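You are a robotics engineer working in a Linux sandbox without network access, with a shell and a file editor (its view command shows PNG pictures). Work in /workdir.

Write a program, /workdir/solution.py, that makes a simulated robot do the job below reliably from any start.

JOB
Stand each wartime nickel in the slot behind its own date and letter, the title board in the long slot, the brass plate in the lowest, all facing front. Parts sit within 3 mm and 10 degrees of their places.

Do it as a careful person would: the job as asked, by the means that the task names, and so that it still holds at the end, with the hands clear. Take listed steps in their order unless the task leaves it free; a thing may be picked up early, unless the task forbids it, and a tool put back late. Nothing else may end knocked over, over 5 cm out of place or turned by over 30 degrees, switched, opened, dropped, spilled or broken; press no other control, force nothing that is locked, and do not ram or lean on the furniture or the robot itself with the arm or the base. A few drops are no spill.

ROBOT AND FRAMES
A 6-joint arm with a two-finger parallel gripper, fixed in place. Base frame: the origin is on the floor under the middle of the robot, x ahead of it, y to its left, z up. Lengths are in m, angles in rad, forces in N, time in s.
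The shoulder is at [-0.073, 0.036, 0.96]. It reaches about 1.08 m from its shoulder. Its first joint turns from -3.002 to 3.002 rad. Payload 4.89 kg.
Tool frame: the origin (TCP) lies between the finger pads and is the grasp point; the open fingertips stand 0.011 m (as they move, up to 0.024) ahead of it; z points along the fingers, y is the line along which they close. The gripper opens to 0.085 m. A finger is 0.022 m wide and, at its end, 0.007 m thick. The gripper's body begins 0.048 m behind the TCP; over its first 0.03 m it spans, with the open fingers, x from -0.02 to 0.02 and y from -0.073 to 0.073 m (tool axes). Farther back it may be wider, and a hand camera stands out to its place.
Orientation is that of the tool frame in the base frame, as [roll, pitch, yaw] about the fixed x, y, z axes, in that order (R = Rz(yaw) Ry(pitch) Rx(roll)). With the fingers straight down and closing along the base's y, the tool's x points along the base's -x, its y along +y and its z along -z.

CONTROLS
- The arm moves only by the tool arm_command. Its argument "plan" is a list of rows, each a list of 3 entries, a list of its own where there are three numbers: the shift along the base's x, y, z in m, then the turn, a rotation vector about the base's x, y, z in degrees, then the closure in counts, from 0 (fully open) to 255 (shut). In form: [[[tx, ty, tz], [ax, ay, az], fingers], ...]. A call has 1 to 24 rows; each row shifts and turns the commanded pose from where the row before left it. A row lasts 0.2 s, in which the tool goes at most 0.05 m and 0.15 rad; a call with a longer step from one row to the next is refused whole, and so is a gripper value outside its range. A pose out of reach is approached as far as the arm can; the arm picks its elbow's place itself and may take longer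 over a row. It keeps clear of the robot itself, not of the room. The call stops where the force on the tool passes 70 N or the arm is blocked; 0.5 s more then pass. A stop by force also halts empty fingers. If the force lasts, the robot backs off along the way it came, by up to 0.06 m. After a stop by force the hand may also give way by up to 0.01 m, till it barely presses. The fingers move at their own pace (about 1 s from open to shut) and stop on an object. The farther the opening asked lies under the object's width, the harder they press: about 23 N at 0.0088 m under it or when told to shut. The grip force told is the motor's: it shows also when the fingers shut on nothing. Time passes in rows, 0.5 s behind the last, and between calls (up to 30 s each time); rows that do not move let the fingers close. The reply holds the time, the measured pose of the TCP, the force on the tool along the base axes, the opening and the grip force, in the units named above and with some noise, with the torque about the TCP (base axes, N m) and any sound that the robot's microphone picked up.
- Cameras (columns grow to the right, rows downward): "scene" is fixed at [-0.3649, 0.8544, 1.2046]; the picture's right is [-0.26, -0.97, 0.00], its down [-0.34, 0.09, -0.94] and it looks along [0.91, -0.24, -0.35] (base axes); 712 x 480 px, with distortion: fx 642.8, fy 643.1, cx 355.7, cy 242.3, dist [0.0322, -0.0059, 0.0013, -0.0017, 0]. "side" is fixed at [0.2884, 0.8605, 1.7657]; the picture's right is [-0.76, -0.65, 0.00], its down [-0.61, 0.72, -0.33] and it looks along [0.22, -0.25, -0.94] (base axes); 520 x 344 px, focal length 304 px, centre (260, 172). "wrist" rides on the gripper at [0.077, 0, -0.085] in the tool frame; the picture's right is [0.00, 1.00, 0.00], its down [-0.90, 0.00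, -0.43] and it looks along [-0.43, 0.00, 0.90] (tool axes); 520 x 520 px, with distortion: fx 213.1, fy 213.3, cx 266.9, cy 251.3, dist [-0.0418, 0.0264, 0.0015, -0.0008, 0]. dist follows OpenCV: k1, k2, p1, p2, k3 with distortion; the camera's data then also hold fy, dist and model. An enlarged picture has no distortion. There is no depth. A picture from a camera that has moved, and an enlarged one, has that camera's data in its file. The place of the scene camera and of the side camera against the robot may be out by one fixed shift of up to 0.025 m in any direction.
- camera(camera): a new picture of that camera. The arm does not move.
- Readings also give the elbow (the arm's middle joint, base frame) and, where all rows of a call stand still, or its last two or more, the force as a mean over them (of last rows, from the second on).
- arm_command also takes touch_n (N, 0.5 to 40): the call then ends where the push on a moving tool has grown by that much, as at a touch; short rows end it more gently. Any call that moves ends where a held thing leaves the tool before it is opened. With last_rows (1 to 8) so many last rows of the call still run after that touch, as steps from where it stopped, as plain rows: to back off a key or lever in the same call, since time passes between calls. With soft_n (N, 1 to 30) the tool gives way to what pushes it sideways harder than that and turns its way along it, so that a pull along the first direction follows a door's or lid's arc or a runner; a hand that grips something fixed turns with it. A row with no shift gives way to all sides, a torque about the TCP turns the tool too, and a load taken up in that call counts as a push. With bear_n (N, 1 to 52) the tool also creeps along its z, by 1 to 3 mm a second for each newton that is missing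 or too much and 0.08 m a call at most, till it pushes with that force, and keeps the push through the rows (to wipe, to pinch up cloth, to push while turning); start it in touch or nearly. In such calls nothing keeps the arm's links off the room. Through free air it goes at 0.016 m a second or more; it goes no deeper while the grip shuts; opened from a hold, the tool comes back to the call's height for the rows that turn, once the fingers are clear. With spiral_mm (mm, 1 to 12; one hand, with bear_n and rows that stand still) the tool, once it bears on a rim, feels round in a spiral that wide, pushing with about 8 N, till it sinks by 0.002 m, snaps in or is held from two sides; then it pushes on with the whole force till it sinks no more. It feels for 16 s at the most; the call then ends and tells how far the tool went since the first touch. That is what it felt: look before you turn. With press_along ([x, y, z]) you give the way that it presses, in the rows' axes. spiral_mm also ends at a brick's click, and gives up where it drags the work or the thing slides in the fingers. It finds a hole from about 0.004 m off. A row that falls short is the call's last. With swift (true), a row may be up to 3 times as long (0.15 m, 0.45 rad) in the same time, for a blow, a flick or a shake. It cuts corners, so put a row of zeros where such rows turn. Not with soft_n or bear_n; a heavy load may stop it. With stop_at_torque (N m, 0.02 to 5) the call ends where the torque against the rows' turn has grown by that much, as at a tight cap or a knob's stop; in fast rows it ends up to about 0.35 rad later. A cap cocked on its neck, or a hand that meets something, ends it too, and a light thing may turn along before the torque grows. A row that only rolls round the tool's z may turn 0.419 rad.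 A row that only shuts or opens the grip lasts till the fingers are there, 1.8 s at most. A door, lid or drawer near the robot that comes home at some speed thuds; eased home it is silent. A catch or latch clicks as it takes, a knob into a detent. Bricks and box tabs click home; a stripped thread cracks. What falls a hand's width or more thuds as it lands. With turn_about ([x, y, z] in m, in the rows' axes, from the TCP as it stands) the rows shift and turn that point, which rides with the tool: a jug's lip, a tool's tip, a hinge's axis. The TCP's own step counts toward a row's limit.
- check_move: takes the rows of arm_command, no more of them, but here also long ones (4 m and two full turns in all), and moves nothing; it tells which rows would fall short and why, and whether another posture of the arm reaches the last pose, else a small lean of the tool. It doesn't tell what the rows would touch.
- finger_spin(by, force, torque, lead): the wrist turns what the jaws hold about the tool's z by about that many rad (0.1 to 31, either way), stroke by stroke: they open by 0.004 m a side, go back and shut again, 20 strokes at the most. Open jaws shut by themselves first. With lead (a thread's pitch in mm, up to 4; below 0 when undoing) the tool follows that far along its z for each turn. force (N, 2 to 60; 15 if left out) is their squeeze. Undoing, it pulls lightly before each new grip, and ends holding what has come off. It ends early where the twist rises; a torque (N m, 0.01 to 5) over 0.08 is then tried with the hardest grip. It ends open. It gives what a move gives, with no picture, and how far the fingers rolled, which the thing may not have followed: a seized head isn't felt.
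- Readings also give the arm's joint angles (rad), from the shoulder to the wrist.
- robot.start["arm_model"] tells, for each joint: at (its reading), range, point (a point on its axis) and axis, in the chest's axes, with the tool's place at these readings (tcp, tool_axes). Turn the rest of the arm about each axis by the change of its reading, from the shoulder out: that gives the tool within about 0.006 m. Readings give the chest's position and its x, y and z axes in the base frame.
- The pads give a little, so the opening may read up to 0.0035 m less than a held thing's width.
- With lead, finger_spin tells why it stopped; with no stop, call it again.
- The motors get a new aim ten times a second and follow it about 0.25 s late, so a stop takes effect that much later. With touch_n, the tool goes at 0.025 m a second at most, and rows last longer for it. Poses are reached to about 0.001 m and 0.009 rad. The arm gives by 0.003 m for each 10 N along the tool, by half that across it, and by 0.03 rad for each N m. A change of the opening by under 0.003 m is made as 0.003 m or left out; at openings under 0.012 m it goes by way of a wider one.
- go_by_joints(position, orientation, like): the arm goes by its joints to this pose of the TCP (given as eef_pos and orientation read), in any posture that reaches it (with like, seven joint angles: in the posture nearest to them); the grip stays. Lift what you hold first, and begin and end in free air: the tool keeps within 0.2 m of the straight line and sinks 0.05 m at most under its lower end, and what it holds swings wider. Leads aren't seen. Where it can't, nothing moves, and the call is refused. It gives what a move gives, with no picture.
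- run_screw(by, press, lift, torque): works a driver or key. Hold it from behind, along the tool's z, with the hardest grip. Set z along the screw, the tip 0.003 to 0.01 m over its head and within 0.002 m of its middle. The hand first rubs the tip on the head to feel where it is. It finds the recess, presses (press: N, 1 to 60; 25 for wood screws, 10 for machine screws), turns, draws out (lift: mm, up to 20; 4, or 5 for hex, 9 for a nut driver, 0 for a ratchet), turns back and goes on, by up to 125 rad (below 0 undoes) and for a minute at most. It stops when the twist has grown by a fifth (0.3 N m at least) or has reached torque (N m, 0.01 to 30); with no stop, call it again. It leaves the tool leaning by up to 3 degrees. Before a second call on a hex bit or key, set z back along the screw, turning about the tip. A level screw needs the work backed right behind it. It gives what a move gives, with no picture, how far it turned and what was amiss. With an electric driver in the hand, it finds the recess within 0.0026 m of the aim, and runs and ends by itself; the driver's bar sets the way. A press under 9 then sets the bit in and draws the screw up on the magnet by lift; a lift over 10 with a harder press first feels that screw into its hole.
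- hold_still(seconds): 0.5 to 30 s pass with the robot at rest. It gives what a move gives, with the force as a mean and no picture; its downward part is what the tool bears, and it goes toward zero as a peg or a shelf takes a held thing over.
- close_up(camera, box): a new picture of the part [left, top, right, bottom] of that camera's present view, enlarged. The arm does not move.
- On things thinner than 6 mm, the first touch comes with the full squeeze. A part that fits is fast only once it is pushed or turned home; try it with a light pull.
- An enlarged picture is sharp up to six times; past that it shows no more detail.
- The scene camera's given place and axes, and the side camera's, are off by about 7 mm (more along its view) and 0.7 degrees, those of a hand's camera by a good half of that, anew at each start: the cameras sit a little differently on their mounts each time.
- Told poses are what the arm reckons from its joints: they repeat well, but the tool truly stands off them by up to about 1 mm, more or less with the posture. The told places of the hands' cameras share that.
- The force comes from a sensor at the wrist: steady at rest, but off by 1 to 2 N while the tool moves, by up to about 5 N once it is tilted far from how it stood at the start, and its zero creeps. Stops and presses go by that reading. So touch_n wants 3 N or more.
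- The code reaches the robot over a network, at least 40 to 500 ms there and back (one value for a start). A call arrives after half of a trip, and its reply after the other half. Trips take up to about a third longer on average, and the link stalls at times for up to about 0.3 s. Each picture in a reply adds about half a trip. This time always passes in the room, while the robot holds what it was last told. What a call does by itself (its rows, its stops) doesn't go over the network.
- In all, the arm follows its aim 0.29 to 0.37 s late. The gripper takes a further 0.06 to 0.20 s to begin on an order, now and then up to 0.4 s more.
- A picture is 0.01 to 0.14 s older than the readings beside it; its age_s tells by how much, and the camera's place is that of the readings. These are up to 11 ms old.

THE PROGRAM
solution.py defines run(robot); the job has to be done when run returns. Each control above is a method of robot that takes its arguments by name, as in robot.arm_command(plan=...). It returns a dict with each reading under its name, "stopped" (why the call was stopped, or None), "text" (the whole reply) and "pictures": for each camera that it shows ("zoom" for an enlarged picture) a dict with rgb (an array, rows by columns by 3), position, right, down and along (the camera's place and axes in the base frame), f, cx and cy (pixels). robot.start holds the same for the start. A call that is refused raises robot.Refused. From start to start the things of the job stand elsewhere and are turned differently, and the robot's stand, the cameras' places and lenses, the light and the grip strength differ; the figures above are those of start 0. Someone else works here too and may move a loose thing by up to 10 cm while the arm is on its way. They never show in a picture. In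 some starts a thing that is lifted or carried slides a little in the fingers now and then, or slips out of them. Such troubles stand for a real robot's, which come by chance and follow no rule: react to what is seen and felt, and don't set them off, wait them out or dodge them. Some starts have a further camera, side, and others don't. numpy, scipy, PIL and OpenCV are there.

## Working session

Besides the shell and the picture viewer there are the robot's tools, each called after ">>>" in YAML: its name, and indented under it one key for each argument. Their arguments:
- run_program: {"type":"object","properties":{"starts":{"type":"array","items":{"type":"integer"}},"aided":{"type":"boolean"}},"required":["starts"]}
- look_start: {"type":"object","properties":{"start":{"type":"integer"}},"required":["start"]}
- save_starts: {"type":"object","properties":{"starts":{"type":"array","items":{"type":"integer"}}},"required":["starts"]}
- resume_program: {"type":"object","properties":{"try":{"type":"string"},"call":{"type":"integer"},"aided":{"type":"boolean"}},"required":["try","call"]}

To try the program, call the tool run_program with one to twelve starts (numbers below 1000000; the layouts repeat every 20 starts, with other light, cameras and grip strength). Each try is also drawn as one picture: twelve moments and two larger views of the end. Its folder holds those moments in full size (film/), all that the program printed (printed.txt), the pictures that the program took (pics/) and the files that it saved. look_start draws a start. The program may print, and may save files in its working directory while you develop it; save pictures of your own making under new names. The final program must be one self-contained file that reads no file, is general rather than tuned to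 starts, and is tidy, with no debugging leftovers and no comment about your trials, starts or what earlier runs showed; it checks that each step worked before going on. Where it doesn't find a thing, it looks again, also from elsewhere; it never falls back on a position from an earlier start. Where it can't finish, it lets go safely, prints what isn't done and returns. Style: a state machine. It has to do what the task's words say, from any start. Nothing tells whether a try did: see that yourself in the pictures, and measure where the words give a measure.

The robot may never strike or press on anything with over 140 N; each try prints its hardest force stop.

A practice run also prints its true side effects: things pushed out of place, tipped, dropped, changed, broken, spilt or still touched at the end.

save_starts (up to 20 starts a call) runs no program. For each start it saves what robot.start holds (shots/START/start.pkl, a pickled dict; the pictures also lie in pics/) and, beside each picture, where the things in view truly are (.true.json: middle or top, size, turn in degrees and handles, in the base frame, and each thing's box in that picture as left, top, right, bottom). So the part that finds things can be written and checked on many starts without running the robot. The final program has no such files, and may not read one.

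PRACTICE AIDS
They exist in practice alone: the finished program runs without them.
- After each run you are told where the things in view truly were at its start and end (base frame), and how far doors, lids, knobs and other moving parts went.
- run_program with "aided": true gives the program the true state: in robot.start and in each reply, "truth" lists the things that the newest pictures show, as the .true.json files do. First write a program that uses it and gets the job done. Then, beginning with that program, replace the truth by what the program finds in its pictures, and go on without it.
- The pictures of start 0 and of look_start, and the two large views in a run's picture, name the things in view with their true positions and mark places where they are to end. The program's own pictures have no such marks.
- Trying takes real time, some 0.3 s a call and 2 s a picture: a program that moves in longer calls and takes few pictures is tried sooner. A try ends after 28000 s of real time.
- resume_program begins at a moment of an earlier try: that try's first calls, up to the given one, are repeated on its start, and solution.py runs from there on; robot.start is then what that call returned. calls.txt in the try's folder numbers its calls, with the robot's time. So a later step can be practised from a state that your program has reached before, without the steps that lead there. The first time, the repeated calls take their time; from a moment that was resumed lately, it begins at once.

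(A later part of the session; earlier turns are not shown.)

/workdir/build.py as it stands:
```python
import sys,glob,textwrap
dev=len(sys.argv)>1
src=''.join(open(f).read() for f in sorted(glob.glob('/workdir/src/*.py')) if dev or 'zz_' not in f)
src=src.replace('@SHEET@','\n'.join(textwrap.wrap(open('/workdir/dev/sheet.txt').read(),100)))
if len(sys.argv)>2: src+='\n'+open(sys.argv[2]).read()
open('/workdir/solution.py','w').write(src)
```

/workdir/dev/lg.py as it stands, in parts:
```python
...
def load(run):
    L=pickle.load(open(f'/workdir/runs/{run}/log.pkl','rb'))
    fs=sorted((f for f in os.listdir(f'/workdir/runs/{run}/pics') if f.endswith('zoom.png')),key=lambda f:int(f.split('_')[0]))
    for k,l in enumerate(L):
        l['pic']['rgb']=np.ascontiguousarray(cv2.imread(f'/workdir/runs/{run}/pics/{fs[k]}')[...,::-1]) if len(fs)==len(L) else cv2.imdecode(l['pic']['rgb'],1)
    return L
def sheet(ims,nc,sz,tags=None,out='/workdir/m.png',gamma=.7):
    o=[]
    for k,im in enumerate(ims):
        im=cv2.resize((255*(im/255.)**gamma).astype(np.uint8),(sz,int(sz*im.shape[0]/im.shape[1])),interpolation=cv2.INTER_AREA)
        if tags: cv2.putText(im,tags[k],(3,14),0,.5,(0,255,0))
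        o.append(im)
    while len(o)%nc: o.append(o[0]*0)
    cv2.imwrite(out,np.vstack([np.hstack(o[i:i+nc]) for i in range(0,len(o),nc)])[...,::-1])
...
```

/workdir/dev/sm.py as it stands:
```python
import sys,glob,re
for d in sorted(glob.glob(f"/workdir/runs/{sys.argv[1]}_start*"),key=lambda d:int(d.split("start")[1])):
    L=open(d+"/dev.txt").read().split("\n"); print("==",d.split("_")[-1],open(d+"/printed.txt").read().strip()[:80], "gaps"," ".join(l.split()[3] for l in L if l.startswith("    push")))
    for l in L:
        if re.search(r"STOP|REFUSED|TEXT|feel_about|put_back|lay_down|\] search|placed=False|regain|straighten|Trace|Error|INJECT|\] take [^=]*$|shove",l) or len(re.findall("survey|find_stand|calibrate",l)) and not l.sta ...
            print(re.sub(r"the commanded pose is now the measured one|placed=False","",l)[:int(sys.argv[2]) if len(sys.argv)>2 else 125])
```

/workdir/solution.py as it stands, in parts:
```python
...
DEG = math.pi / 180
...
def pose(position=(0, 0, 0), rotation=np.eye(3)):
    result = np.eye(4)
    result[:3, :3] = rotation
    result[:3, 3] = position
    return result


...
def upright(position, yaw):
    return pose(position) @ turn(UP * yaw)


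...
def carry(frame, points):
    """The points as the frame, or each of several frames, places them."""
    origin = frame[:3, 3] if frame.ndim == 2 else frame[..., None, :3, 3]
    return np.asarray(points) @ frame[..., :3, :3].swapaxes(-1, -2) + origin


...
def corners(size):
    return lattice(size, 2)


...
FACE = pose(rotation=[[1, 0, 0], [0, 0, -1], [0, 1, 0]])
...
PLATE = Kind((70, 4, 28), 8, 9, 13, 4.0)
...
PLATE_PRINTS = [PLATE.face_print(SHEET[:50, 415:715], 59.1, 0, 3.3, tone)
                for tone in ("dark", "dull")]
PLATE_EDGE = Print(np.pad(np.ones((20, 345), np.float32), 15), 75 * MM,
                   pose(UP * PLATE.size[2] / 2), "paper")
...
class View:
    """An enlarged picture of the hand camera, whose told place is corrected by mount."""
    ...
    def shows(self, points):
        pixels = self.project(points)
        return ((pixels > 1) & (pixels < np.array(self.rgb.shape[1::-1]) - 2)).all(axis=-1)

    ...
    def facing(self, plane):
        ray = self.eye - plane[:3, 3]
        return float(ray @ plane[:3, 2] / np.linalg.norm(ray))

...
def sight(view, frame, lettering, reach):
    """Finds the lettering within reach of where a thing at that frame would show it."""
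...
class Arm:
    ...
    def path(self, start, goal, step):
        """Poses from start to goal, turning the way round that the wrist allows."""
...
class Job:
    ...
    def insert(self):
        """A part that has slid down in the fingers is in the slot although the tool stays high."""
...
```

>>> run_program:
  starts: [36,37,38,39,40,41,42,43,44,45,46,47]
  aided: true

```text
start 36: the program ran to its end; ended at 2063 s after 920 calls; force stops 0; side effects: none; picture: runs/016_start36/film.png
truly, at the start (base frame, m): stepped coin stand middle [0.521, 0.516, 0.795], turned -43.0 degrees; wartime nickel holder middle [0.698, 0.373, 0.793], turned -47.0 degrees; wartime nickel holder middle [0.247, 0.71, 0.793], turned -52.0 degrees; wartime nickel holder middle [0.704, 0.27, 0.793], turned -47.0 degrees; wartime nickel holder middle [0.25, 0.814, 0.793], turned -52.0 degrees; wartime nickel holder middle [0.348, 0.688, 0.793], turned -52.0 degrees; wartime nickel holder middle [0.752, 0.315, 0.793], turned -47.0 degrees; wartime nickel holder middle [0.198, 0.773, 0.793], turned -52.0 degrees; wartime nickel holder middle [0.649, 0.329, 0.793], turned -47.0 degrees; wartime nickel holder middle [0.758, 0.211, 0.793], turned -47.0 degrees; wartime nickel holder middle [0.296, 0.647, 0.793], turned -52.0 degrees; wartime nickel holder middle [0.299, 0.751, 0.793], turned -52.0 degrees; title board middle [0.804, 0.362, 0.81], turned -47.0 degrees; brass plate middle [0.354, 0.794, 0.782], turned -52.0 degrees; first nickel board middle [0.3, 0.752, 0.768], turned -52.0 degrees
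truly, at the end (base frame, m): stepped coin stand middle [0.521, 0.516, 0.795], turned -43.0 degrees; wartime nickel holder middle [0.419, 0.546, 0.806], turned -43.0 degrees; wartime nickel holder middle [0.466, 0.503, 0.806], turned -43.0 degrees; wartime nickel holder middle [0.512, 0.461, 0.806], turned -42.0 degrees; wartime nickel holder middle [0.559, 0.418, 0.806], turned -43.0 degrees; wartime nickel holder middle [0.452, 0.581, 0.826], turned -43.0 degrees; wartime nickel holder middle [0.499, 0.538, 0.826], turned -43.0 degrees; wartime nickel holder middle [0.545, 0.496, 0.826], turned -43.0 degrees; wartime nickel holder middle [0.592, 0.453, 0.826], turned -43.0 degrees; wartime nickel holder middle [0.508, 0.595, 0.846], turned -43.0 degrees; wartime nickel holder middle [0.554, 0.552, 0.846], turned -43.0 degrees; wartime nickel holder middle [0.601, 0.51, 0.846], turned -43.0 degrees; title board middle [0.579, 0.579, 0.854], turned -43.0 degrees; brass plate middle [0.354, 0.794, 0.782], turned -52.0 degrees; first nickel board middle [0.3, 0.752, 0.768], turned -52.0 degrees
Not done: brass plate

start 37: the program ran to its end; ended at 771 s after 357 calls; force stops 0; side effects: none; picture: runs/016_start37/film.png
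truly, at the start (base frame, m): stepped coin stand middle [0.45, 0.668, 0.795], turned -47.0 degrees; wartime nickel holder middle [0.64, 0.504, 0.793], turned -42.0 degrees; wartime nickel holder middle [0.171, 0.839, 0.793], turned -46.0 degrees; wartime nickel holder middle [0.656, 0.402, 0.793], turned -42.0 degrees; wartime nickel holder middle [0.163, 0.942, 0.793], turned -46.0 degrees; wartime nickel holder middle [0.274, 0.828, 0.793], turned -46.0 degrees; wartime nickel holder middle [0.7, 0.451, 0.793], turned -42.0 degrees; wartime nickel holder middle [0.115, 0.896, 0.793], turned -46.0 degrees; wartime nickel holder middle [0.596, 0.455, 0.793], turned -42.0 degrees; wartime nickel holder middle [0.716, 0.349, 0.793], turned -42.0 degrees; wartime nickel holder middle [0.227, 0.782, 0.793], turned -46.0 degrees; wartime nickel holder middle [0.218, 0.885, 0.793], turned -46.0 degrees; title board middle [0.746, 0.503, 0.81], turned -42.0 degrees; brass plate middle [0.269, 0.934, 0.782], turned -46.0 degrees
truly, at the end (base frame, m): stepped coin stand middle [0.45, 0.668, 0.795], turned -47.0 degrees; wartime nickel holder middle [0.351, 0.705, 0.806], turned -47.0 degrees; wartime nickel holder middle [0.395, 0.66, 0.806], turned -46.0 degrees; wartime nickel holder middle [0.438, 0.614, 0.806], turned -46.0 degrees; wartime nickel holder middle [0.482, 0.568, 0.806], turned -47.0 degrees; wartime nickel holder middle [0.387, 0.738, 0.826], turned -46.0 degrees; wartime nickel holder middle [0.43, 0.692, 0.826], turned -46.0 degrees; wartime nickel holder middle [0.473, 0.646, 0.826], turned -47.0 degrees; wartime nickel holder middle [0.517, 0.601, 0.826], turned -47.0 degrees; wartime nickel holder middle [0.443, 0.748, 0.846], turned -47.0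 degrees; wartime nickel holder middle [0.486, 0.702, 0.846], turned -47.0 degrees; wartime nickel holder middle [0.529, 0.657, 0.846], turned -46.0 degrees; title board middle [0.513, 0.727, 0.854], turned -46.0 degrees; brass plate middle [0.386, 0.608, 0.78], turned -47.0 degrees; second nickel board middle [0.699, 0.45, 0.774], turned -42.0 degrees; nickel middle [0.742, 0.813, 0.763], turned -30.0 degrees
truly, parts that move: coin case lid turns from 0 (shut) to 105 (open) degrees: -0 at the start, -0 to -0 on the way, -0 at the end
All parts stand in their slots.

start 38: the program ran to its end; ended at 1724 s after 811 calls; force stops 0; side effects: none; picture: runs/016_start38/film.png
truly, at the start (base frame, m): stepped coin stand middle [0.578, 0.55, 0.795], turned -44.0 degrees; wartime nickel holder middle [0.744, 0.409, 0.793], turned -49.0 degrees; wartime nickel holder middle [0.338, 0.719, 0.793], turned -52.0 degrees; wartime nickel holder middle [0.747, 0.306, 0.793], turned -49.0 degrees; wartime nickel holder middle [0.34, 0.822, 0.793], turned -52.0 degrees; wartime nickel holder middle [0.439, 0.697, 0.793], turned -52.0 degrees; wartime nickel holder middle [0.797, 0.349, 0.793], turned -49.0 degrees; wartime nickel holder middle [0.288, 0.782, 0.793], turned -52.0 degrees; wartime nickel holder middle [0.694, 0.366, 0.793], turned -49.0 degrees; wartime nickel holder middle [0.799, 0.245, 0.793], turned -49.0 degrees; wartime nickel holder middle [0.387, 0.656, 0.793], turned -52.0 degrees; wartime nickel holder middle [0.39, 0.759, 0.793], turned -52.0 degrees; title board middle [0.849, 0.395, 0.81], turned -49.0 degrees; brass plate middle [0.445, 0.803, 0.782], turned -52.0 degrees
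truly, at the end (base frame, m): stepped coin stand middle [0.578, 0.55, 0.795], turned -44.0 degrees; wartime nickel holder middle [0.478, 0.583, 0.806], turned -44.0 degrees; wartime nickel holder middle [0.523, 0.539, 0.806], turned -44.0 degrees; wartime nickel holder middle [0.568, 0.495, 0.806], turned -44.0 degrees; wartime nickel holder middle [0.613, 0.45, 0.806], turned -44.0 degrees; wartime nickel holder middle [0.511, 0.617, 0.826], turned -44.0 degrees; wartime nickel holder middle [0.556, 0.573, 0.826], turned -44.0 degrees; wartime nickel holder middle [0.601, 0.529, 0.826], turned -44.0 degrees; wartime nickel holder middle [0.647, 0.485, 0.826], turned -44.0 degrees; wartime nickel holder middle [0.568, 0.629, 0.846], turned -44.0 degrees; wartime nickel holder middle [0.612, 0.585, 0.846], turned -44.0 degrees; wartime nickel holder middle [0.657, 0.541, 0.846], turned -44.0 degrees; title board middle [0.638, 0.611, 0.854], turned -44.0 degrees; brass plate middle [0.444, 0.802, 0.782], turned -52.0 degrees; first nickel board middle [0.39, 0.76, 0.768], turned -52.0 degrees; second nickel board middle [0.796, 0.349, 0.774], turned -49.0 degrees
Not done: brass plate

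start 39: the program ran to its end; ended at 783 s after 353 calls; force stops 0; side effects: none; picture: runs/016_start39/film.png
truly, at the start (base frame, m): stepped coin stand middle [0.542, 0.585, 0.795], turned -43.0 degrees; wartime nickel holder middle [0.691, 0.43, 0.793], turned -40.0 degrees; wartime nickel holder middle [0.25, 0.77, 0.793], turned -37.0 degrees; wartime nickel holder middle [0.709, 0.328, 0.793], turned -40.0 degrees; wartime nickel holder middle [0.226, 0.871, 0.793], turned -37.0 degrees; wartime nickel holder middle [0.354, 0.775, 0.793], turned -37.0 degrees; wartime nickel holder middle [0.752, 0.378, 0.793], turned -40.0 degrees; wartime nickel holder middle [0.186, 0.818, 0.793], turned -37.0 degrees; wartime nickel holder middle [0.649, 0.38, 0.793], turned -40.0 degrees; wartime nickel holder middle [0.77, 0.276, 0.793], turned -40.0 degrees; wartime nickel holder middle [0.314, 0.722, 0.793], turned -37.0 degrees; wartime nickel holder middle [0.29, 0.823, 0.793], turned -37.0 degrees; title board middle [0.798, 0.431, 0.81], turned -40.0 degrees; brass plate middle [0.332, 0.879, 0.782], turned -37.0 degrees
truly, at the end (base frame, m): stepped coin stand middle [0.542, 0.585, 0.795], turned -43.0 degrees; wartime nickel holder middle [0.441, 0.615, 0.806], turned -43.0 degrees; wartime nickel holder middle [0.487, 0.573, 0.806], turned -43.0 degrees; wartime nickel holder middle [0.533, 0.53, 0.806], turned -43.0 degrees; wartime nickel holder middle [0.579, 0.487, 0.806], turned -43.0 degrees; wartime nickel holder middle [0.474, 0.651, 0.826], turned -43.0 degrees; wartime nickel holder middle [0.52, 0.608, 0.826], turned -43.0 degrees; wartime nickel holder middle [0.566, 0.565, 0.826], turned -43.0 degrees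; wartime nickel holder middle [0.612, 0.522, 0.826], turned -43.0 degrees; wartime nickel holder middle [0.53, 0.664, 0.846], turned -43.0 degrees; wartime nickel holder middle [0.576, 0.621, 0.846], turned -43.0 degrees; wartime nickel holder middle [0.622, 0.579, 0.846], turned -43.0 degrees; title board middle [0.6, 0.648, 0.854], turned -43.0 degrees; brass plate middle [0.482, 0.52, 0.78], turned -43.0 degrees; second nickel board middle [0.754, 0.38, 0.774], turned -40.0 degrees; first nickel board middle [0.291, 0.824, 0.768], turned -37.0 degrees
All parts stand in their slots.

start 40: the program ran to its end; ended at 726 s after 363 calls; force stops 0; side effects: none; picture: runs/016_start40/film.png
truly, at the start (base frame, m): stepped coin stand middle [0.515, 0.667, 0.795], turned -49.0 degrees; wartime nickel holder middle [0.675, 0.543, 0.793], turned -43.0 degrees; wartime nickel holder middle [0.271, 0.825, 0.793], turned -44.0 degrees; wartime nickel holder middle [0.688, 0.44, 0.793], turned -43.0 degrees; wartime nickel holder middle [0.26, 0.928, 0.793], turned -44.0 degrees; wartime nickel holder middle [0.374, 0.816, 0.793], turned -44.0 degrees; wartime nickel holder middle [0.733, 0.488, 0.793], turned -43.0 degrees; wartime nickel holder middle [0.214, 0.881, 0.793], turned -44.0 degrees; wartime nickel holder middle [0.63, 0.495, 0.793], turned -43.0 degrees; wartime nickel holder middle [0.746, 0.385, 0.793], turned -43.0 degrees; wartime nickel holder middle [0.328, 0.769, 0.793], turned -44.0 degrees; wartime nickel holder middle [0.317, 0.872, 0.793], turned -44.0 degrees; title board middle [0.782, 0.539, 0.81], turned -43.0 degrees; brass plate middle [0.366, 0.922, 0.782], turned -44.0 degrees; second nickel board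 middle [0.735, 0.49, 0.774], turned -43.0 degrees
truly, at the end (base frame, m): stepped coin stand middle [0.515, 0.667, 0.795], turned -49.0 degrees; wartime nickel holder middle [0.418, 0.709, 0.806], turned -49.0 degrees; wartime nickel holder middle [0.459, 0.661, 0.806], turned -49.0 degrees; wartime nickel holder middle [0.5, 0.613, 0.806], turned -49.0 degrees; wartime nickel holder middle [0.542, 0.566, 0.806], turned -49.0 degrees; wartime nickel holder middle [0.455, 0.74, 0.826], turned -49.0 degrees; wartime nickel holder middle [0.496, 0.692, 0.826], turned -49.0 degrees; wartime nickel holder middle [0.537, 0.644, 0.826], turned -49.0 degrees; wartime nickel holder middle [0.578, 0.597, 0.826], turned -49.0 degrees; wartime nickel holder middle [0.511, 0.747, 0.846], turned -49.0 degrees; wartime nickel holder middle [0.553, 0.7, 0.846], turned -49.0 degrees; wartime nickel holder middle [0.594, 0.652, 0.846], turned -49.0 degrees; title board middle [0.58, 0.724, 0.854], turned -49.0 degrees; brass plate middle [0.448, 0.609, 0.78], turned -49.0 degrees; second nickel board middle [0.735, 0.489, 0.774], turned -43.0 degrees; nickel middle [0.813, 0.813, 0.763], turned -30.0 degrees
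All parts stand in their slots.

start 41: the program ran to its end; ended at 919 s after 415 calls; force stops 0; side effects: none; picture: runs/016_start41/film.png
truly, at the start (base frame, m): stepped coin stand middle [0.541, 0.604, 0.795], turned -50.0 degrees; wartime nickel holder middle [0.682, 0.411, 0.793], turned -47.0 degrees; wartime nickel holder middle [0.276, 0.751, 0.793], turned -33.0 degrees; wartime nickel holder middle [0.688, 0.308, 0.793], turned -47.0 degrees; wartime nickel holder middle [0.245, 0.85, 0.793], turned -33.0 degrees; wartime nickel holder middle [0.379, 0.763, 0.793], turned -33.0 degrees; wartime nickel holder middle [0.737, 0.353, 0.793], turned -47.0 degrees; wartime nickel holder middle [0.209, 0.794, 0.793], turned -33.0 degrees; wartime nickel holder middle [0.634, 0.367, 0.793], turned -47.0 degrees; wartime nickel holder middle [0.743, 0.249, 0.793], turned -47.0 degrees; wartime nickel holder middle [0.343, 0.708, 0.793], turned -33.0 degrees; wartime nickel holder middle [0.312, 0.806, 0.793], turned -33.0 degrees; title board middle [0.788, 0.4, 0.81], turned -47.0 degrees; brass plate middle [0.35, 0.865, 0.782], turned -33.0 degrees
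truly, at the end (base frame, m): stepped coin stand middle [0.541, 0.604, 0.795], turned -50.0 degrees; wartime nickel holder middle [0.444, 0.646, 0.806], turned -50.0 degrees; wartime nickel holder middle [0.485, 0.598, 0.806], turned -50.0 degrees; wartime nickel holder middle [0.526, 0.55, 0.806], turned -50.0 degrees; wartime nickel holder middle [0.567, 0.502, 0.806], turned -50.0 degrees; wartime nickel holder middle [0.481, 0.676, 0.826], turned -50.0 degrees; wartime nickel holder middle [0.522, 0.628, 0.826], turned -50.0 degrees; wartime nickel holder middle [0.563, 0.58, 0.826], turned -50.0 degrees; wartime nickel holder middle [0.604, 0.533, 0.826], turned -50.0 degrees; wartime nickel holder middle [0.538, 0.684, 0.846], turned -50.0 degrees; wartime nickel holder middle [0.579, 0.636, 0.846], turned -50.0 degrees; wartime nickel holder middle [0.62, 0.588, 0.846], turned -50.0 degrees; title board middle [0.607, 0.659, 0.854], turned -50.0 degrees; brass plate middle [0.474, 0.546, 0.78], turned -50.0 degrees; second nickel board middle [0.738, 0.354, 0.774], turned -47.0 degrees; nickel middle [0.812, 0.742, 0.763], turned -30.0 degrees
truly, parts that move: scale tare button slides from 0 (shut) to 2 (open) mm: -0 at the start, -0 to -0 on the way, -0 at the end
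All parts stand in their slots.

start 42: the program ran to its end; ended at 843 s after 349 calls; force stops 0; side effects: none; picture: runs/016_start42/film.png
truly, at the start (base frame, m): stepped coin stand middle [0.534, 0.633, 0.795], turned -42.0 degrees; wartime nickel holder middle [0.722, 0.465, 0.793], turned -37.0 degrees; wartime nickel holder middle [0.31, 0.8, 0.793], turned -39.0 degrees; wartime nickel holder middle [0.746, 0.364, 0.793], turned -37.0 degrees; wartime nickel holder middle [0.29, 0.902, 0.793], turned -39.0 degrees; wartime nickel holder middle [0.414, 0.8, 0.793], turned -39.0 degrees; wartime nickel holder middle [0.786, 0.417, 0.793], turned -37.0 degrees; wartime nickel holder middle [0.248, 0.851, 0.793], turned -39.0 degrees; wartime nickel holder middle [0.682, 0.412, 0.793], turned -37.0 degrees; wartime nickel holder middle [0.81, 0.316, 0.793], turned -37.0 degrees; wartime nickel holder middle [0.372, 0.749, 0.793], turned -39.0 degrees; wartime nickel holder middle [0.352, 0.851, 0.793], turned -39.0 degrees; title board middle [0.828, 0.473, 0.81], turned -37.0 degrees; brass plate middle [0.396, 0.905, 0.782], turned -39.0 degrees
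truly, at the end (base frame, m): stepped coin stand middle [0.534, 0.633, 0.795], turned -42.0 degrees; wartime nickel holder middle [0.433, 0.662, 0.806], turned -42.0 degrees; wartime nickel holder middle [0.48, 0.62, 0.806], turned -43.0 degrees; wartime nickel holder middle [0.527, 0.577, 0.806], turned -42.0 degrees; wartime nickel holder middle [0.573, 0.535, 0.806], turned -42.0 degrees; wartime nickel holder middle [0.466, 0.697, 0.826], turned -42.0 degrees; wartime nickel holder middle [0.512, 0.655, 0.826], turned -42.0 degrees; wartime nickel holder middle [0.558, 0.613, 0.826], turned -42.0 degrees; wartime nickel holder middle [0.606, 0.57, 0.826], turned -42.0 degrees; wartime nickel holder middle [0.521, 0.712, 0.846], turned -42.0 degrees; wartime nickel holder middle [0.567, 0.67, 0.846], turned -42.0 degrees; wartime nickel holder middle [0.614, 0.627, 0.846], turned -42.0 degrees; title board middle [0.591, 0.696, 0.854], turned -42.0 degrees; brass plate middle [0.475, 0.567, 0.78], turned -42.0 degrees; second nickel board middle [0.786, 0.418, 0.774], turned -37.0 degrees; nickel middle [0.848, 0.778, 0.763], turned -30.0 degrees
All parts stand in their slots.

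start 43: the program ran to its end; ended at 906 s after 389 calls; force stops 0; side effects: none; picture: runs/016_start43/film.png
truly, at the start (base frame, m): stepped coin stand middle [0.679, 0.639, 0.796], turned -147.0 degrees; wartime nickel holder middle [0.759, 0.451, 0.793], turned -47.0 degrees; wartime nickel holder middle [0.307, 0.785, 0.793], turned -48.0 degrees; wartime nickel holder middle [0.765, 0.348, 0.793], turned -47.0 degrees; wartime nickel holder middle [0.303, 0.889, 0.793], turned -48.0 degrees; wartime nickel holder middle [0.41, 0.77, 0.793], turned -48.0 degrees; wartime nickel holder middle [0.813, 0.393, 0.793], turned -47.0 degrees; wartime nickel holder middle [0.254, 0.845, 0.793], turned -48.0 degrees; wartime nickel holder middle [0.71, 0.407, 0.793], turned -47.0 degrees; wartime nickel holder middle [0.819, 0.289, 0.793], turned -47.0 degrees; wartime nickel holder middle [0.361, 0.726, 0.793], turned -48.0 degrees; wartime nickel holder middle [0.356, 0.829, 0.793], turned -48.0 degrees; title board middle [0.865, 0.44, 0.81], turned -47.0 degrees; brass plate middle [0.408, 0.876, 0.782], turned -48.0 degrees
truly, at the end (base frame, m): stepped coin stand middle [0.679, 0.639, 0.796], turned -147.0 degrees; wartime nickel holder middle [0.733, 0.729, 0.808], turned -147.0 degrees; wartime nickel holder middle [0.68, 0.694, 0.807], turned -147.0 degrees; wartime nickel holder middle [0.627, 0.66, 0.807], turned -147.0 degrees; wartime nickel holder middle [0.574, 0.625, 0.806], turned -147.0 degrees; wartime nickel holder middle [0.758, 0.689, 0.828], turned -146.0 degrees; wartime nickel holder middle [0.706, 0.654, 0.827], turned -146.0 degrees; wartime nickel holder middle [0.653, 0.62, 0.827], turned -147.0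 degrees; wartime nickel holder middle [0.6, 0.585, 0.826], turned -147.0 degrees; wartime nickel holder middle [0.758, 0.631, 0.848], turned -147.0 degrees; wartime nickel holder middle [0.706, 0.597, 0.847], turned -147.0 degrees; wartime nickel holder middle [0.653, 0.562, 0.847], turned -147.0 degrees; title board middle [0.726, 0.567, 0.856], turned -147.0 degrees; brass plate middle [0.63, 0.713, 0.781], turned -146.0 degrees; first nickel board middle [0.357, 0.83, 0.768], turned -48.0 degrees; nickel middle [0.658, 0.96, 0.763], turned 30.0 degrees
All parts stand in their slots.

start 44: the program ran to its end; ended at 889 s after 427 calls; force stops 0; side effects: none; picture: runs/016_start44/film.png
truly, at the start (base frame, m): stepped coin stand middle [0.487, 0.62, 0.795], turned -52.0 degrees; wartime nickel holder middle [0.654, 0.463, 0.793], turned -42.0 degrees; wartime nickel holder middle [0.238, 0.825, 0.793], turned -51.0 degrees; wartime nickel holder middle [0.669, 0.36, 0.793], turned -42.0 degrees; wartime nickel holder middle [0.239, 0.929, 0.793], turned -51.0 degrees; wartime nickel holder middle [0.339, 0.804, 0.793], turned -51.0 degrees; wartime nickel holder middle [0.713, 0.409, 0.793], turned -42.0 degrees; wartime nickel holder middle [0.187, 0.887, 0.793], turned -51.0 degrees; wartime nickel holder middle [0.61, 0.414, 0.793], turned -42.0 degrees; wartime nickel holder middle [0.729, 0.307, 0.793], turned -42.0 degrees; wartime nickel holder middle [0.288, 0.763, 0.793], turned -51.0 degrees; wartime nickel holder middle [0.289, 0.867, 0.793], turned -51.0 degrees; title board middle [0.76, 0.461, 0.81], turned -42.0 degrees; brass plate middle [0.343, 0.911, 0.782], turned -51.0 degrees
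truly, at the end (base frame, m): stepped coin stand middle [0.487, 0.62, 0.795], turned -52.0 degrees; wartime nickel holder middle [0.392, 0.666, 0.806], turned -52.0 degrees; wartime nickel holder middle [0.431, 0.617, 0.806], turned -52.0 degrees; wartime nickel holder middle [0.47, 0.567, 0.806], turned -52.0 degrees; wartime nickel holder middle [0.509, 0.517, 0.806], turned -52.0 degrees; wartime nickel holder middle [0.43, 0.696, 0.826], turned -52.0 degrees; wartime nickel holder middle [0.469, 0.646, 0.826], turned -52.0 degrees; wartime nickel holder middle [0.508, 0.596, 0.826], turned -52.0 degrees; wartime nickel holder middle [0.546, 0.547, 0.826], turned -52.0 degrees; wartime nickel holder middle [0.487, 0.701, 0.846], turned -52.0 degrees; wartime nickel holder middle [0.526, 0.651, 0.846], turned -52.0 degrees; wartime nickel holder middle [0.565, 0.601, 0.846], turned -52.0 degrees; title board middle [0.554, 0.673, 0.854], turned -52.0 degrees; brass plate middle [0.418, 0.565, 0.78], turned -52.0 degrees; second nickel board middle [0.712, 0.408, 0.774], turned -42.0 degrees; nickel middle [0.777, 0.778, 0.763], turned -30.0 degrees
truly, parts that move: scale tare button slides from 0 (shut) to 2 (open) mm: -0 at the start, -0 to -0 on the way, -0 at the end
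All parts stand in their slots.

start 45: the program ran to its end; ended at 798 s after 380 calls; force stops 0; side effects: none; picture: runs/016_start45/film.png
truly, at the start (base frame, m): stepped coin stand middle [0.441, 0.602, 0.795], turned -46.0 degrees; wartime nickel holder middle [0.639, 0.436, 0.793], turned -56.0 degrees; wartime nickel holder middle [0.216, 0.764, 0.793], turned -44.0 degrees; wartime nickel holder middle [0.629, 0.333, 0.793], turned -56.0 degrees; wartime nickel holder middle [0.205, 0.867, 0.793], turned -44.0 degrees; wartime nickel holder middle [0.319, 0.755, 0.793], turned -44.0 degrees; wartime nickel holder middle [0.684, 0.37, 0.793], turned -56.0 degrees; wartime nickel holder middle [0.158, 0.819, 0.793], turned -44.0 degrees; wartime nickel holder middle [0.584, 0.399, 0.793], turned -56.0 degrees; wartime nickel holder middle [0.675, 0.267, 0.793], turned -56.0 degrees; wartime nickel holder middle [0.273, 0.708, 0.793], turned -44.0 degrees; wartime nickel holder middle [0.262, 0.811, 0.793], turned -44.0 degrees; title board middle [0.742, 0.41, 0.81], turned -56.0 degrees; brass plate middle [0.311, 0.861, 0.782], turned -44.0 degrees
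truly, at the end (base frame, m): stepped coin stand middle [0.441, 0.602, 0.795], turned -46.0 degrees; wartime nickel holder middle [0.342, 0.638, 0.806], turned -46.0 degrees; wartime nickel holder middle [0.385, 0.592, 0.806], turned -46.0 degrees; wartime nickel holder middle [0.429, 0.547, 0.806], turned -46.0 degrees; wartime nickel holder middle [0.472, 0.502, 0.806], turned -46.0 degrees; wartime nickel holder middle [0.376, 0.671, 0.826], turned -46.0 degrees; wartime nickel holder middle [0.42, 0.625, 0.826], turned -46.0 degrees; wartime nickel holder middle [0.464, 0.58, 0.826], turned -46.0 degrees; wartime nickel holder middle [0.507, 0.534, 0.826], turned -46.0 degrees; wartime nickel holder middle [0.433, 0.682, 0.846], turned -46.0 degrees; wartime nickel holder middle [0.476, 0.636, 0.846], turned -46.0 degrees; wartime nickel holder middle [0.52, 0.591, 0.846], turned -46.0 degrees; title board middle [0.503, 0.661, 0.854], turned -46.0 degrees; brass plate middle [0.377, 0.54, 0.78], turned -46.0 degrees; second nickel board middle [0.684, 0.37, 0.774], turned -56.0 degrees; nickel middle [0.742, 0.742, 0.763], turned -30.0 degrees
All parts stand in their slots.

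start 46: the program ran to its end; ended at 1186 s after 531 calls; force stops 0; side effects: none; picture: runs/016_start46/film.png
truly, at the start (base frame, m): stepped coin stand middle [0.635, 0.682, 0.796], turned -155.0 degrees; wartime nickel holder middle [0.752, 0.46, 0.793], turned -56.0 degrees; wartime nickel holder middle [0.274, 0.791, 0.793], turned -47.0 degrees; wartime nickel holder middle [0.741, 0.356, 0.793], turned -56.0 degrees; wartime nickel holder middle [0.268, 0.894, 0.793], turned -47.0 degrees; wartime nickel holder middle [0.377, 0.777, 0.793], turned -47.0 degrees; wartime nickel holder middle [0.796, 0.393, 0.793], turned -56.0 degrees; wartime nickel holder middle [0.22, 0.849, 0.793], turned -47.0 degrees; wartime nickel holder middle [0.697, 0.423, 0.793], turned -56.0 degrees; wartime nickel holder middle [0.786, 0.29, 0.793], turned -56.0 degrees; wartime nickel holder middle [0.329, 0.732, 0.793], turned -47.0 degrees; wartime nickel holder middle [0.323, 0.836, 0.793], turned -47.0 degrees; title board middle [0.854, 0.432, 0.81], turned -56.0 degrees; brass plate middle [0.374, 0.883, 0.782], turned -47.0 degrees
truly, at the end (base frame, m): stepped coin stand middle [0.635, 0.682, 0.796], turned -155.0 degrees; wartime nickel holder middle [0.701, 0.764, 0.808], turned -155.0 degrees; wartime nickel holder middle [0.644, 0.737, 0.807], turned -155.0 degrees; wartime nickel holder middle [0.587, 0.71, 0.807], turned -155.0 degrees; wartime nickel holder middle [0.53, 0.683, 0.806], turned -155.0 degrees; wartime nickel holder middle [0.721, 0.72, 0.828], turned -155.0 degrees; wartime nickel holder middle [0.664, 0.693, 0.827], turned -155.0 degrees; wartime nickel holder middle [0.607, 0.667, 0.827], turned -155.0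 degrees; wartime nickel holder middle [0.55, 0.64, 0.826], turned -155.0 degrees; wartime nickel holder middle [0.713, 0.663, 0.848], turned -155.0 degrees; wartime nickel holder middle [0.656, 0.637, 0.847], turned -155.0 degrees; wartime nickel holder middle [0.599, 0.61, 0.847], turned -155.0 degrees; title board middle [0.671, 0.604, 0.856], turned -155.0 degrees; brass plate middle [0.598, 0.762, 0.781], turned -155.0 degrees; first nickel board middle [0.323, 0.836, 0.768], turned -47.0 degrees; nickel middle [0.68, 0.945, 0.763], turned 40.0 degrees
All parts stand in their slots.

start 47: the program ran to its end; ended at 1112 s after 497 calls; force stops 0; side effects: none; picture: runs/016_start47/film.png
truly, at the start (base frame, m): stepped coin stand middle [0.478, 0.596, 0.795], turned -42.0 degrees; wartime nickel holder middle [0.615, 0.413, 0.793], turned -41.0 degrees; wartime nickel holder middle [0.213, 0.763, 0.793], turned -46.0 degrees; wartime nickel holder middle [0.632, 0.311, 0.793], turned -41.0 degrees; wartime nickel holder middle [0.204, 0.867, 0.793], turned -46.0 degrees; wartime nickel holder middle [0.316, 0.752, 0.793], turned -46.0 degrees; wartime nickel holder middle [0.675, 0.361, 0.793], turned -41.0 degrees; wartime nickel holder middle [0.157, 0.821, 0.793], turned -46.0 degrees; wartime nickel holder middle [0.572, 0.363, 0.793], turned -41.0 degrees; wartime nickel holder middle [0.693, 0.259, 0.793], turned -41.0 degrees; wartime nickel holder middle [0.269, 0.706, 0.793], turned -46.0 degrees; wartime nickel holder middle [0.26, 0.81, 0.793], turned -46.0 degrees; title board middle [0.721, 0.414, 0.81], turned -41.0 degrees; brass plate middle [0.31, 0.859, 0.782], turned -46.0 degrees; first nickel board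 middle [0.262, 0.811, 0.768], turned -46.0 degrees
truly, at the end (base frame, m): stepped coin stand middle [0.478, 0.596, 0.795], turned -42.0 degrees; wartime nickel holder middle [0.377, 0.624, 0.806], turned -41.0 degrees; wartime nickel holder middle [0.424, 0.582, 0.806], turned -42.0 degrees; wartime nickel holder middle [0.471, 0.54, 0.806], turned -41.0 degrees; wartime nickel holder middle [0.518, 0.498, 0.806], turned -42.0 degrees; wartime nickel holder middle [0.409, 0.66, 0.826], turned -41.0 degrees; wartime nickel holder middle [0.456, 0.618, 0.826], turned -41.0 degrees; wartime nickel holder middle [0.502, 0.576, 0.826], turned -42.0 degrees; wartime nickel holder middle [0.55, 0.534, 0.826], turned -41.0 degrees; wartime nickel holder middle [0.464, 0.675, 0.846], turned -42.0 degrees; wartime nickel holder middle [0.511, 0.633, 0.846], turned -41.0 degrees; wartime nickel holder middle [0.558, 0.591, 0.846], turned -42.0 degrees; title board middle [0.535, 0.66, 0.854], turned -42.0 degrees; brass plate middle [0.31, 0.858, 0.782], turned -46.0 degrees; second nickel board middle [0.677, 0.362, 0.774], turned -41.0 degrees
Not done: brass plate
```

```bash
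cd /workdir; python3 dev/sm.py 016 110 | awk '/^==/{n=0} n++<22'
```

```text
== start36 Not done: brass plate gaps -0.0 0.1 -0.2 -0.0 -0.2 -0.3 -0.4 -0.2 -0.7 -0.3 -0.6 0.1
   TEXT 373 out of reach, approached as far as the arm can: row 6 (row 6: the arm would meet the robot's body;
[353-374 t747 c8.0] survey brass plate missing ['brass plate']
   TEXT 375 out of reach, approached as far as the arm can: row 1 (row 1: the arm would meet the robot's body;
    noted brass plate  seen0 at[780.9 380.3 801.2] up-0.27 err[570.3  23.9 167.1] yaw10.2 tilt22/0
[374-441 t891 c27.2] search brass plate 
[441-449 t914 c0.1] take brass plate 
    noted brass plate  seen0 at[699.5 375.1 766.7] up-0.90 err[541.8  28.   29.4] yaw3.0 tilt64/0
[449-502 t1039 c22.0] search brass plate 
    noted brass plate  seen0 at[646.6 311.3 794.4] up-0.41 err[ 540.3  -97.8 -131.6] yaw-3.6 tilt31/0
[502-548 t1156 c18.4] search brass plate 
[548-559 t1180 c0.2] take brass plate 
    noted brass plate  seen0 at[990.6 325.9 784.8] up-0.98 err[ -99.6 -147.6 -769.8] yaw-81.6 tilt101/0
[559-623 t1330 c28.0] search brass plate 
[623-638 t1377 c5.1] take brass plate 
    noted brass plate  seen0 at[1005.7  322.3  788. ] up-0.99 err[-197.   -82.8 -775.6] yaw-88.1 tilt96/0
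[638-717 t1569 c33.8] search brass plate 
[717-731 t1608 c4.9] take brass plate 
    noted brass plate  seen0 at[765.4 216.3 754.5] up-0.16 err[703.9  81.  -40.9] yaw3.4 tilt169/0
[731-886 t1968 c64.5] search brass plate 
    noted brass plate  seen0 at[709.6 373.  763.8] up-0.78 err[ 468.5 -162.2 -241.3] yaw-11.6 tilt64/0
[886-904 t2018 c7.2] search brass plate 
== start37 All parts stand in their slots. gaps 0.0 -0.8 -0.3 -0.4 -0.4 -0.7 -0.5 -0.6 -0.4 -0.0 -0.5 0.4 -0.2
== start38 Not done: brass plate gaps -0.6 -0.5 -0.6 -0.6 7.7 7.6 16.9 7.8 6.4 10.1 19.2 10.3 -0.3 6.1 6.0 15.3 5.8 -0.2 -0.2 -0.5 0.3
[156-165 t326 c0.1] feel_about 1942 S 
[201-212 t419 c0.1] feel_about 1943 P 
[279-290 t564 c0.1] feel_about 1943 S 
   STOP 309 sight_slot stopped in row 5: the held thing left the tool;  [795.3 349.8 940.6] [-0.5, -0.3, -0.4]
    noted 1944 P  seen2 at[795.2 348.1 793.7] up0.03 err[-0.5 -1.9  0.6] yaw0.4 tilt2/0
[309-318 t616 c0.8] search 1944 P 
[430-443 t853 c4.7] survey brass plate missing []
[447-460 t892 c5.0] survey brass plate missing []
[464-477 t932 c5.4] survey brass plate missing []
   TEXT 501 out of reach, approached as far as the arm can: row 7 (row 7: the arm would meet the robot's body;
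[481-502 t990 c8.0] survey brass plate missing ['brass plate']
   TEXT 503 out of reach, approached as far as the arm can: row 1 (row 1: the arm would meet the robot's body;
    noted brass plate  seen0 at[525.  496.5 784.7] up-0.27 err[ 272.  -155.8   41.1] yaw7.5 tilt16/0
[502-605 t1241 c39.4] search brass plate 
[605-619 t1270 c0.2] take brass plate 
    noted brass plate  seen0 at[522.6 499.  786.4] up-0.24 err[ 269.  -156.4   34.4] yaw7.3 tilt14/0
[619-630 t1296 c4.2] search brass plate 
[630-645 t1326 c0.2] take brass plate 
    noted brass plate  seen0 at[523.2 495.7 785.5] up-0.18 err[ 273.5 -157.3   23.7] yaw6.7 tilt10/0
[645-657 t1357 c3.9] search brass plate 
[657-672 t1387 c0.1] take brass plate 
== start39 All parts stand in their slots. gaps -0.4 0.2 -0.4 -0.2 -0.2 -0.0 -0.2 -0.5 4.5 0.4 2.5
   STOP 139 insert stopped in row 3: the held thing left the tool;  [488.8 573.5 918.9] [-0.5, 0.0, -0.3]
   TEXT 139 heard: thud
[139-147 t319 c0.7] search 1942 S 
   STOP 233 insert stopped in row 5: the held thing left the tool;  [521.  607.9 905.5] [-0.8, -0.5, -0.1]
[233-244 t549 c0.8] search 1944 P 
== start40 All parts stand in their slots. gaps -0.4 -0.7 -0.4 -0.5 0.0 -0.0 -0.4 -0.7 -0.6 -0.6 -0.6 -1.5 -0.3
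== start41 All parts stand in their slots. gaps -0.2 -0.5 -0.2 -0.1 -0.4 -0.4 -0.2 -0.2 -0.3 -0.5 -0.2 7.9 9.0 17.3 -0.8 1.4
[333-344 t757 c0.1] feel_about title board 
    noted brass plate  seen3 at[351.2 866.1 784.3] up-0.09 err[0.3 1.8 2.1] yaw0.5 tilt6/0
[349-382 t844 c14.8] search brass plate 
== start42 All parts stand in their slots. gaps -0.1 -0.1 -0.3 -0.6 -0.6 -0.3 -0.2 0.1 -0.1 -0.4 -0.3 0.3 -0.4
== start43 All parts stand in their slots. gaps 0.1 -0.1 0.9 0.1 0.8 0.2 0.9 0.1 0.2 0.8 0.2 -0.5 0.8
== start44 All parts stand in their slots. gaps -0.7 0.2 -0.9 6.5 6.6 15.6 6.5 -0.8 -0.3 -0.5 -0.5 -0.2 -0.6 -0.1 7.1 7.2 25.0 7.1 6.0 6.1 13.7 5.9
[133-145 t308 c0.1] feel_about 1942 P 
[358-372 t774 c0.1] feel_about title board 
[405-413 t868 c0.1] feel_about brass plate 
== start45 All parts stand in their slots. gaps -0.1 -1.3 -0.1 -0.6 -0.5 -1.2 -0.4 -0.5 -0.4 -0.5 -0.3 0.2 -0.6
== start46 All parts stand in their slots. gaps 13.2 13.5 15.3 14.0 5.7 10.8 12.4 13.7 11.5 4.6 8.4 9.3 9.5 8.8 0.7 8.0 8.4 9.4 7.9 0.5 0.8 4.3 0.7 0.3 0.5 0.8 0.7 1.2 7.7 0.7
[50-69 t157 c0.2] feel_about 1945 D 
[109-130 t283 c0.2] feel_about 1945 P 
[174-195 t417 c0.2] feel_about 1945 S 
[234-252 t539 c0.2] feel_about 1942 P 
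== start47 Not done: brass plate gaps -0.5 -0.8 -0.4 -0.8 -0.4 -0.1 -0.4 2.0 -0.6 -0.7 -1.2 -0.2
   STOP 225 sight_slot stopped in row 6: the held thing left the tool;  [330.8 744.6 942.4] [1.0, 1.2, 0.6]
    noted 1943 S  seen2 at[317.3 752.6 792.7] up0.07 err[ 1.9 -0.1 -0.3] yaw0.1 tilt4/0
[225-233 t504 c0.8] search 1943 S 
    noted brass plate  seen0 at[427.1 537.3 788.2] up-0.29 err[ 297.  -148.4   79.7] yaw5.0 tilt17/0
[361-380 t832 c7.2] search brass plate 
[380-390 t858 c0.2] take brass plate 
    noted brass plate  seen0 at[426.9 538.6 789.4] up-0.24 err[ 299.9 -155.    42.2] yaw4.3 tilt14/0
[390-400 t881 c4.3] search brass plate 
[400-410 t905 c0.1] take brass plate 
    noted brass plate  seen0 at[426.1 536.  774.1] up-0.33 err[ 299.3 -161.4   39.9] yaw4.8 tilt19/0
[410-420 t927 c4.1] search brass plate 
    noted brass plate  seen0 at[427.7 538.8 788.4] up-0.19 err[ 301.5 -154.8   29.9] yaw3.8 tilt11/0
[420-431 t964 c3.5] search brass plate 
[431-445 t995 c0.2] take brass plate 
    noted brass plate  seen0 at[428.2 541.1 784.9] up-0.29 err[ 282.9 -171.9   69.5] yaw9.6 tilt17/0
[445-455 t1016 c4.0] search brass plate 
[455-469 t1044 c0.1] take brass plate 
    noted brass plate  seen0 at[424.7 538.2 776.5] up-0.48 err[ 296.7 -138.6   90.4] yaw4.8 tilt29/0
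[469-479 t1068 c3.4] search brass plate 
    noted brass plate  seen0 at[424.9 534.7 780.5] up-0.51 err[300.1 128.  106.2] yaw4.2 tilt149/0
[479-488 t1094 c3.9] search brass plate 
```

```bash
cd /workdir && python3 build.py && cat > dev/pl.py <<'E'
import sys; sys.path.insert(0,'/workdir'); sys.path.insert(0,'/workdir/dev')
from solution import *; import lg
np.set_printoptions(precision=2,suppress=True,linewidth=200)
rows=[];tags=[]
for run in sys.argv[2:]:
    L=lg.load(run); k=0
    for l in L:
        T=[t for t in l['truth'] if 'brass' in t['name']]
        if not T or not eval(sys.argv[1],dict(l)): continue
        F=upright(T[0]['centre'],T[0]['yaw']*DEG); v=View(l['pic'],l['mount']); P=F@pose([0,-.002,0])@FACE
        if v.facing(P)<.2 or not v.shows(carry(F,corners(PLATE.size))).all(): continue
        g=np.array([[.0003,0,-.0003*149.5],[0,-.0003,.0003*74.5],[0,0,1]])
        im=cv2.warpPerspective(v.rgb,v.matrix@P[:,[0,1,3]]@g,(300,150),flags=cv2.INTER_LINEAR|cv2.WARP_INVERSE_MAP)
        sc=[sight(v,F,p,.004) for p in PLATE_PRINTS+[PLATE_EDGE]]
        rows.append(im.astype(np.uint8)); tags.append(f"{run[9:]} {l['n']} {l['state'][:7]} "+" ".join(f"{s.score:.2f}" if s else "-" for s in sc)); k+=1
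        if k>=8: break
lg.sheet(rows,4,320,tags,gamma=.8)
E
python3 dev/pl.py "state in('sight_part','survey') and (n<25 or part=='brass plate')" 016_start36 016_start38 016_start41 016_start47
```

```text
(no output)
```

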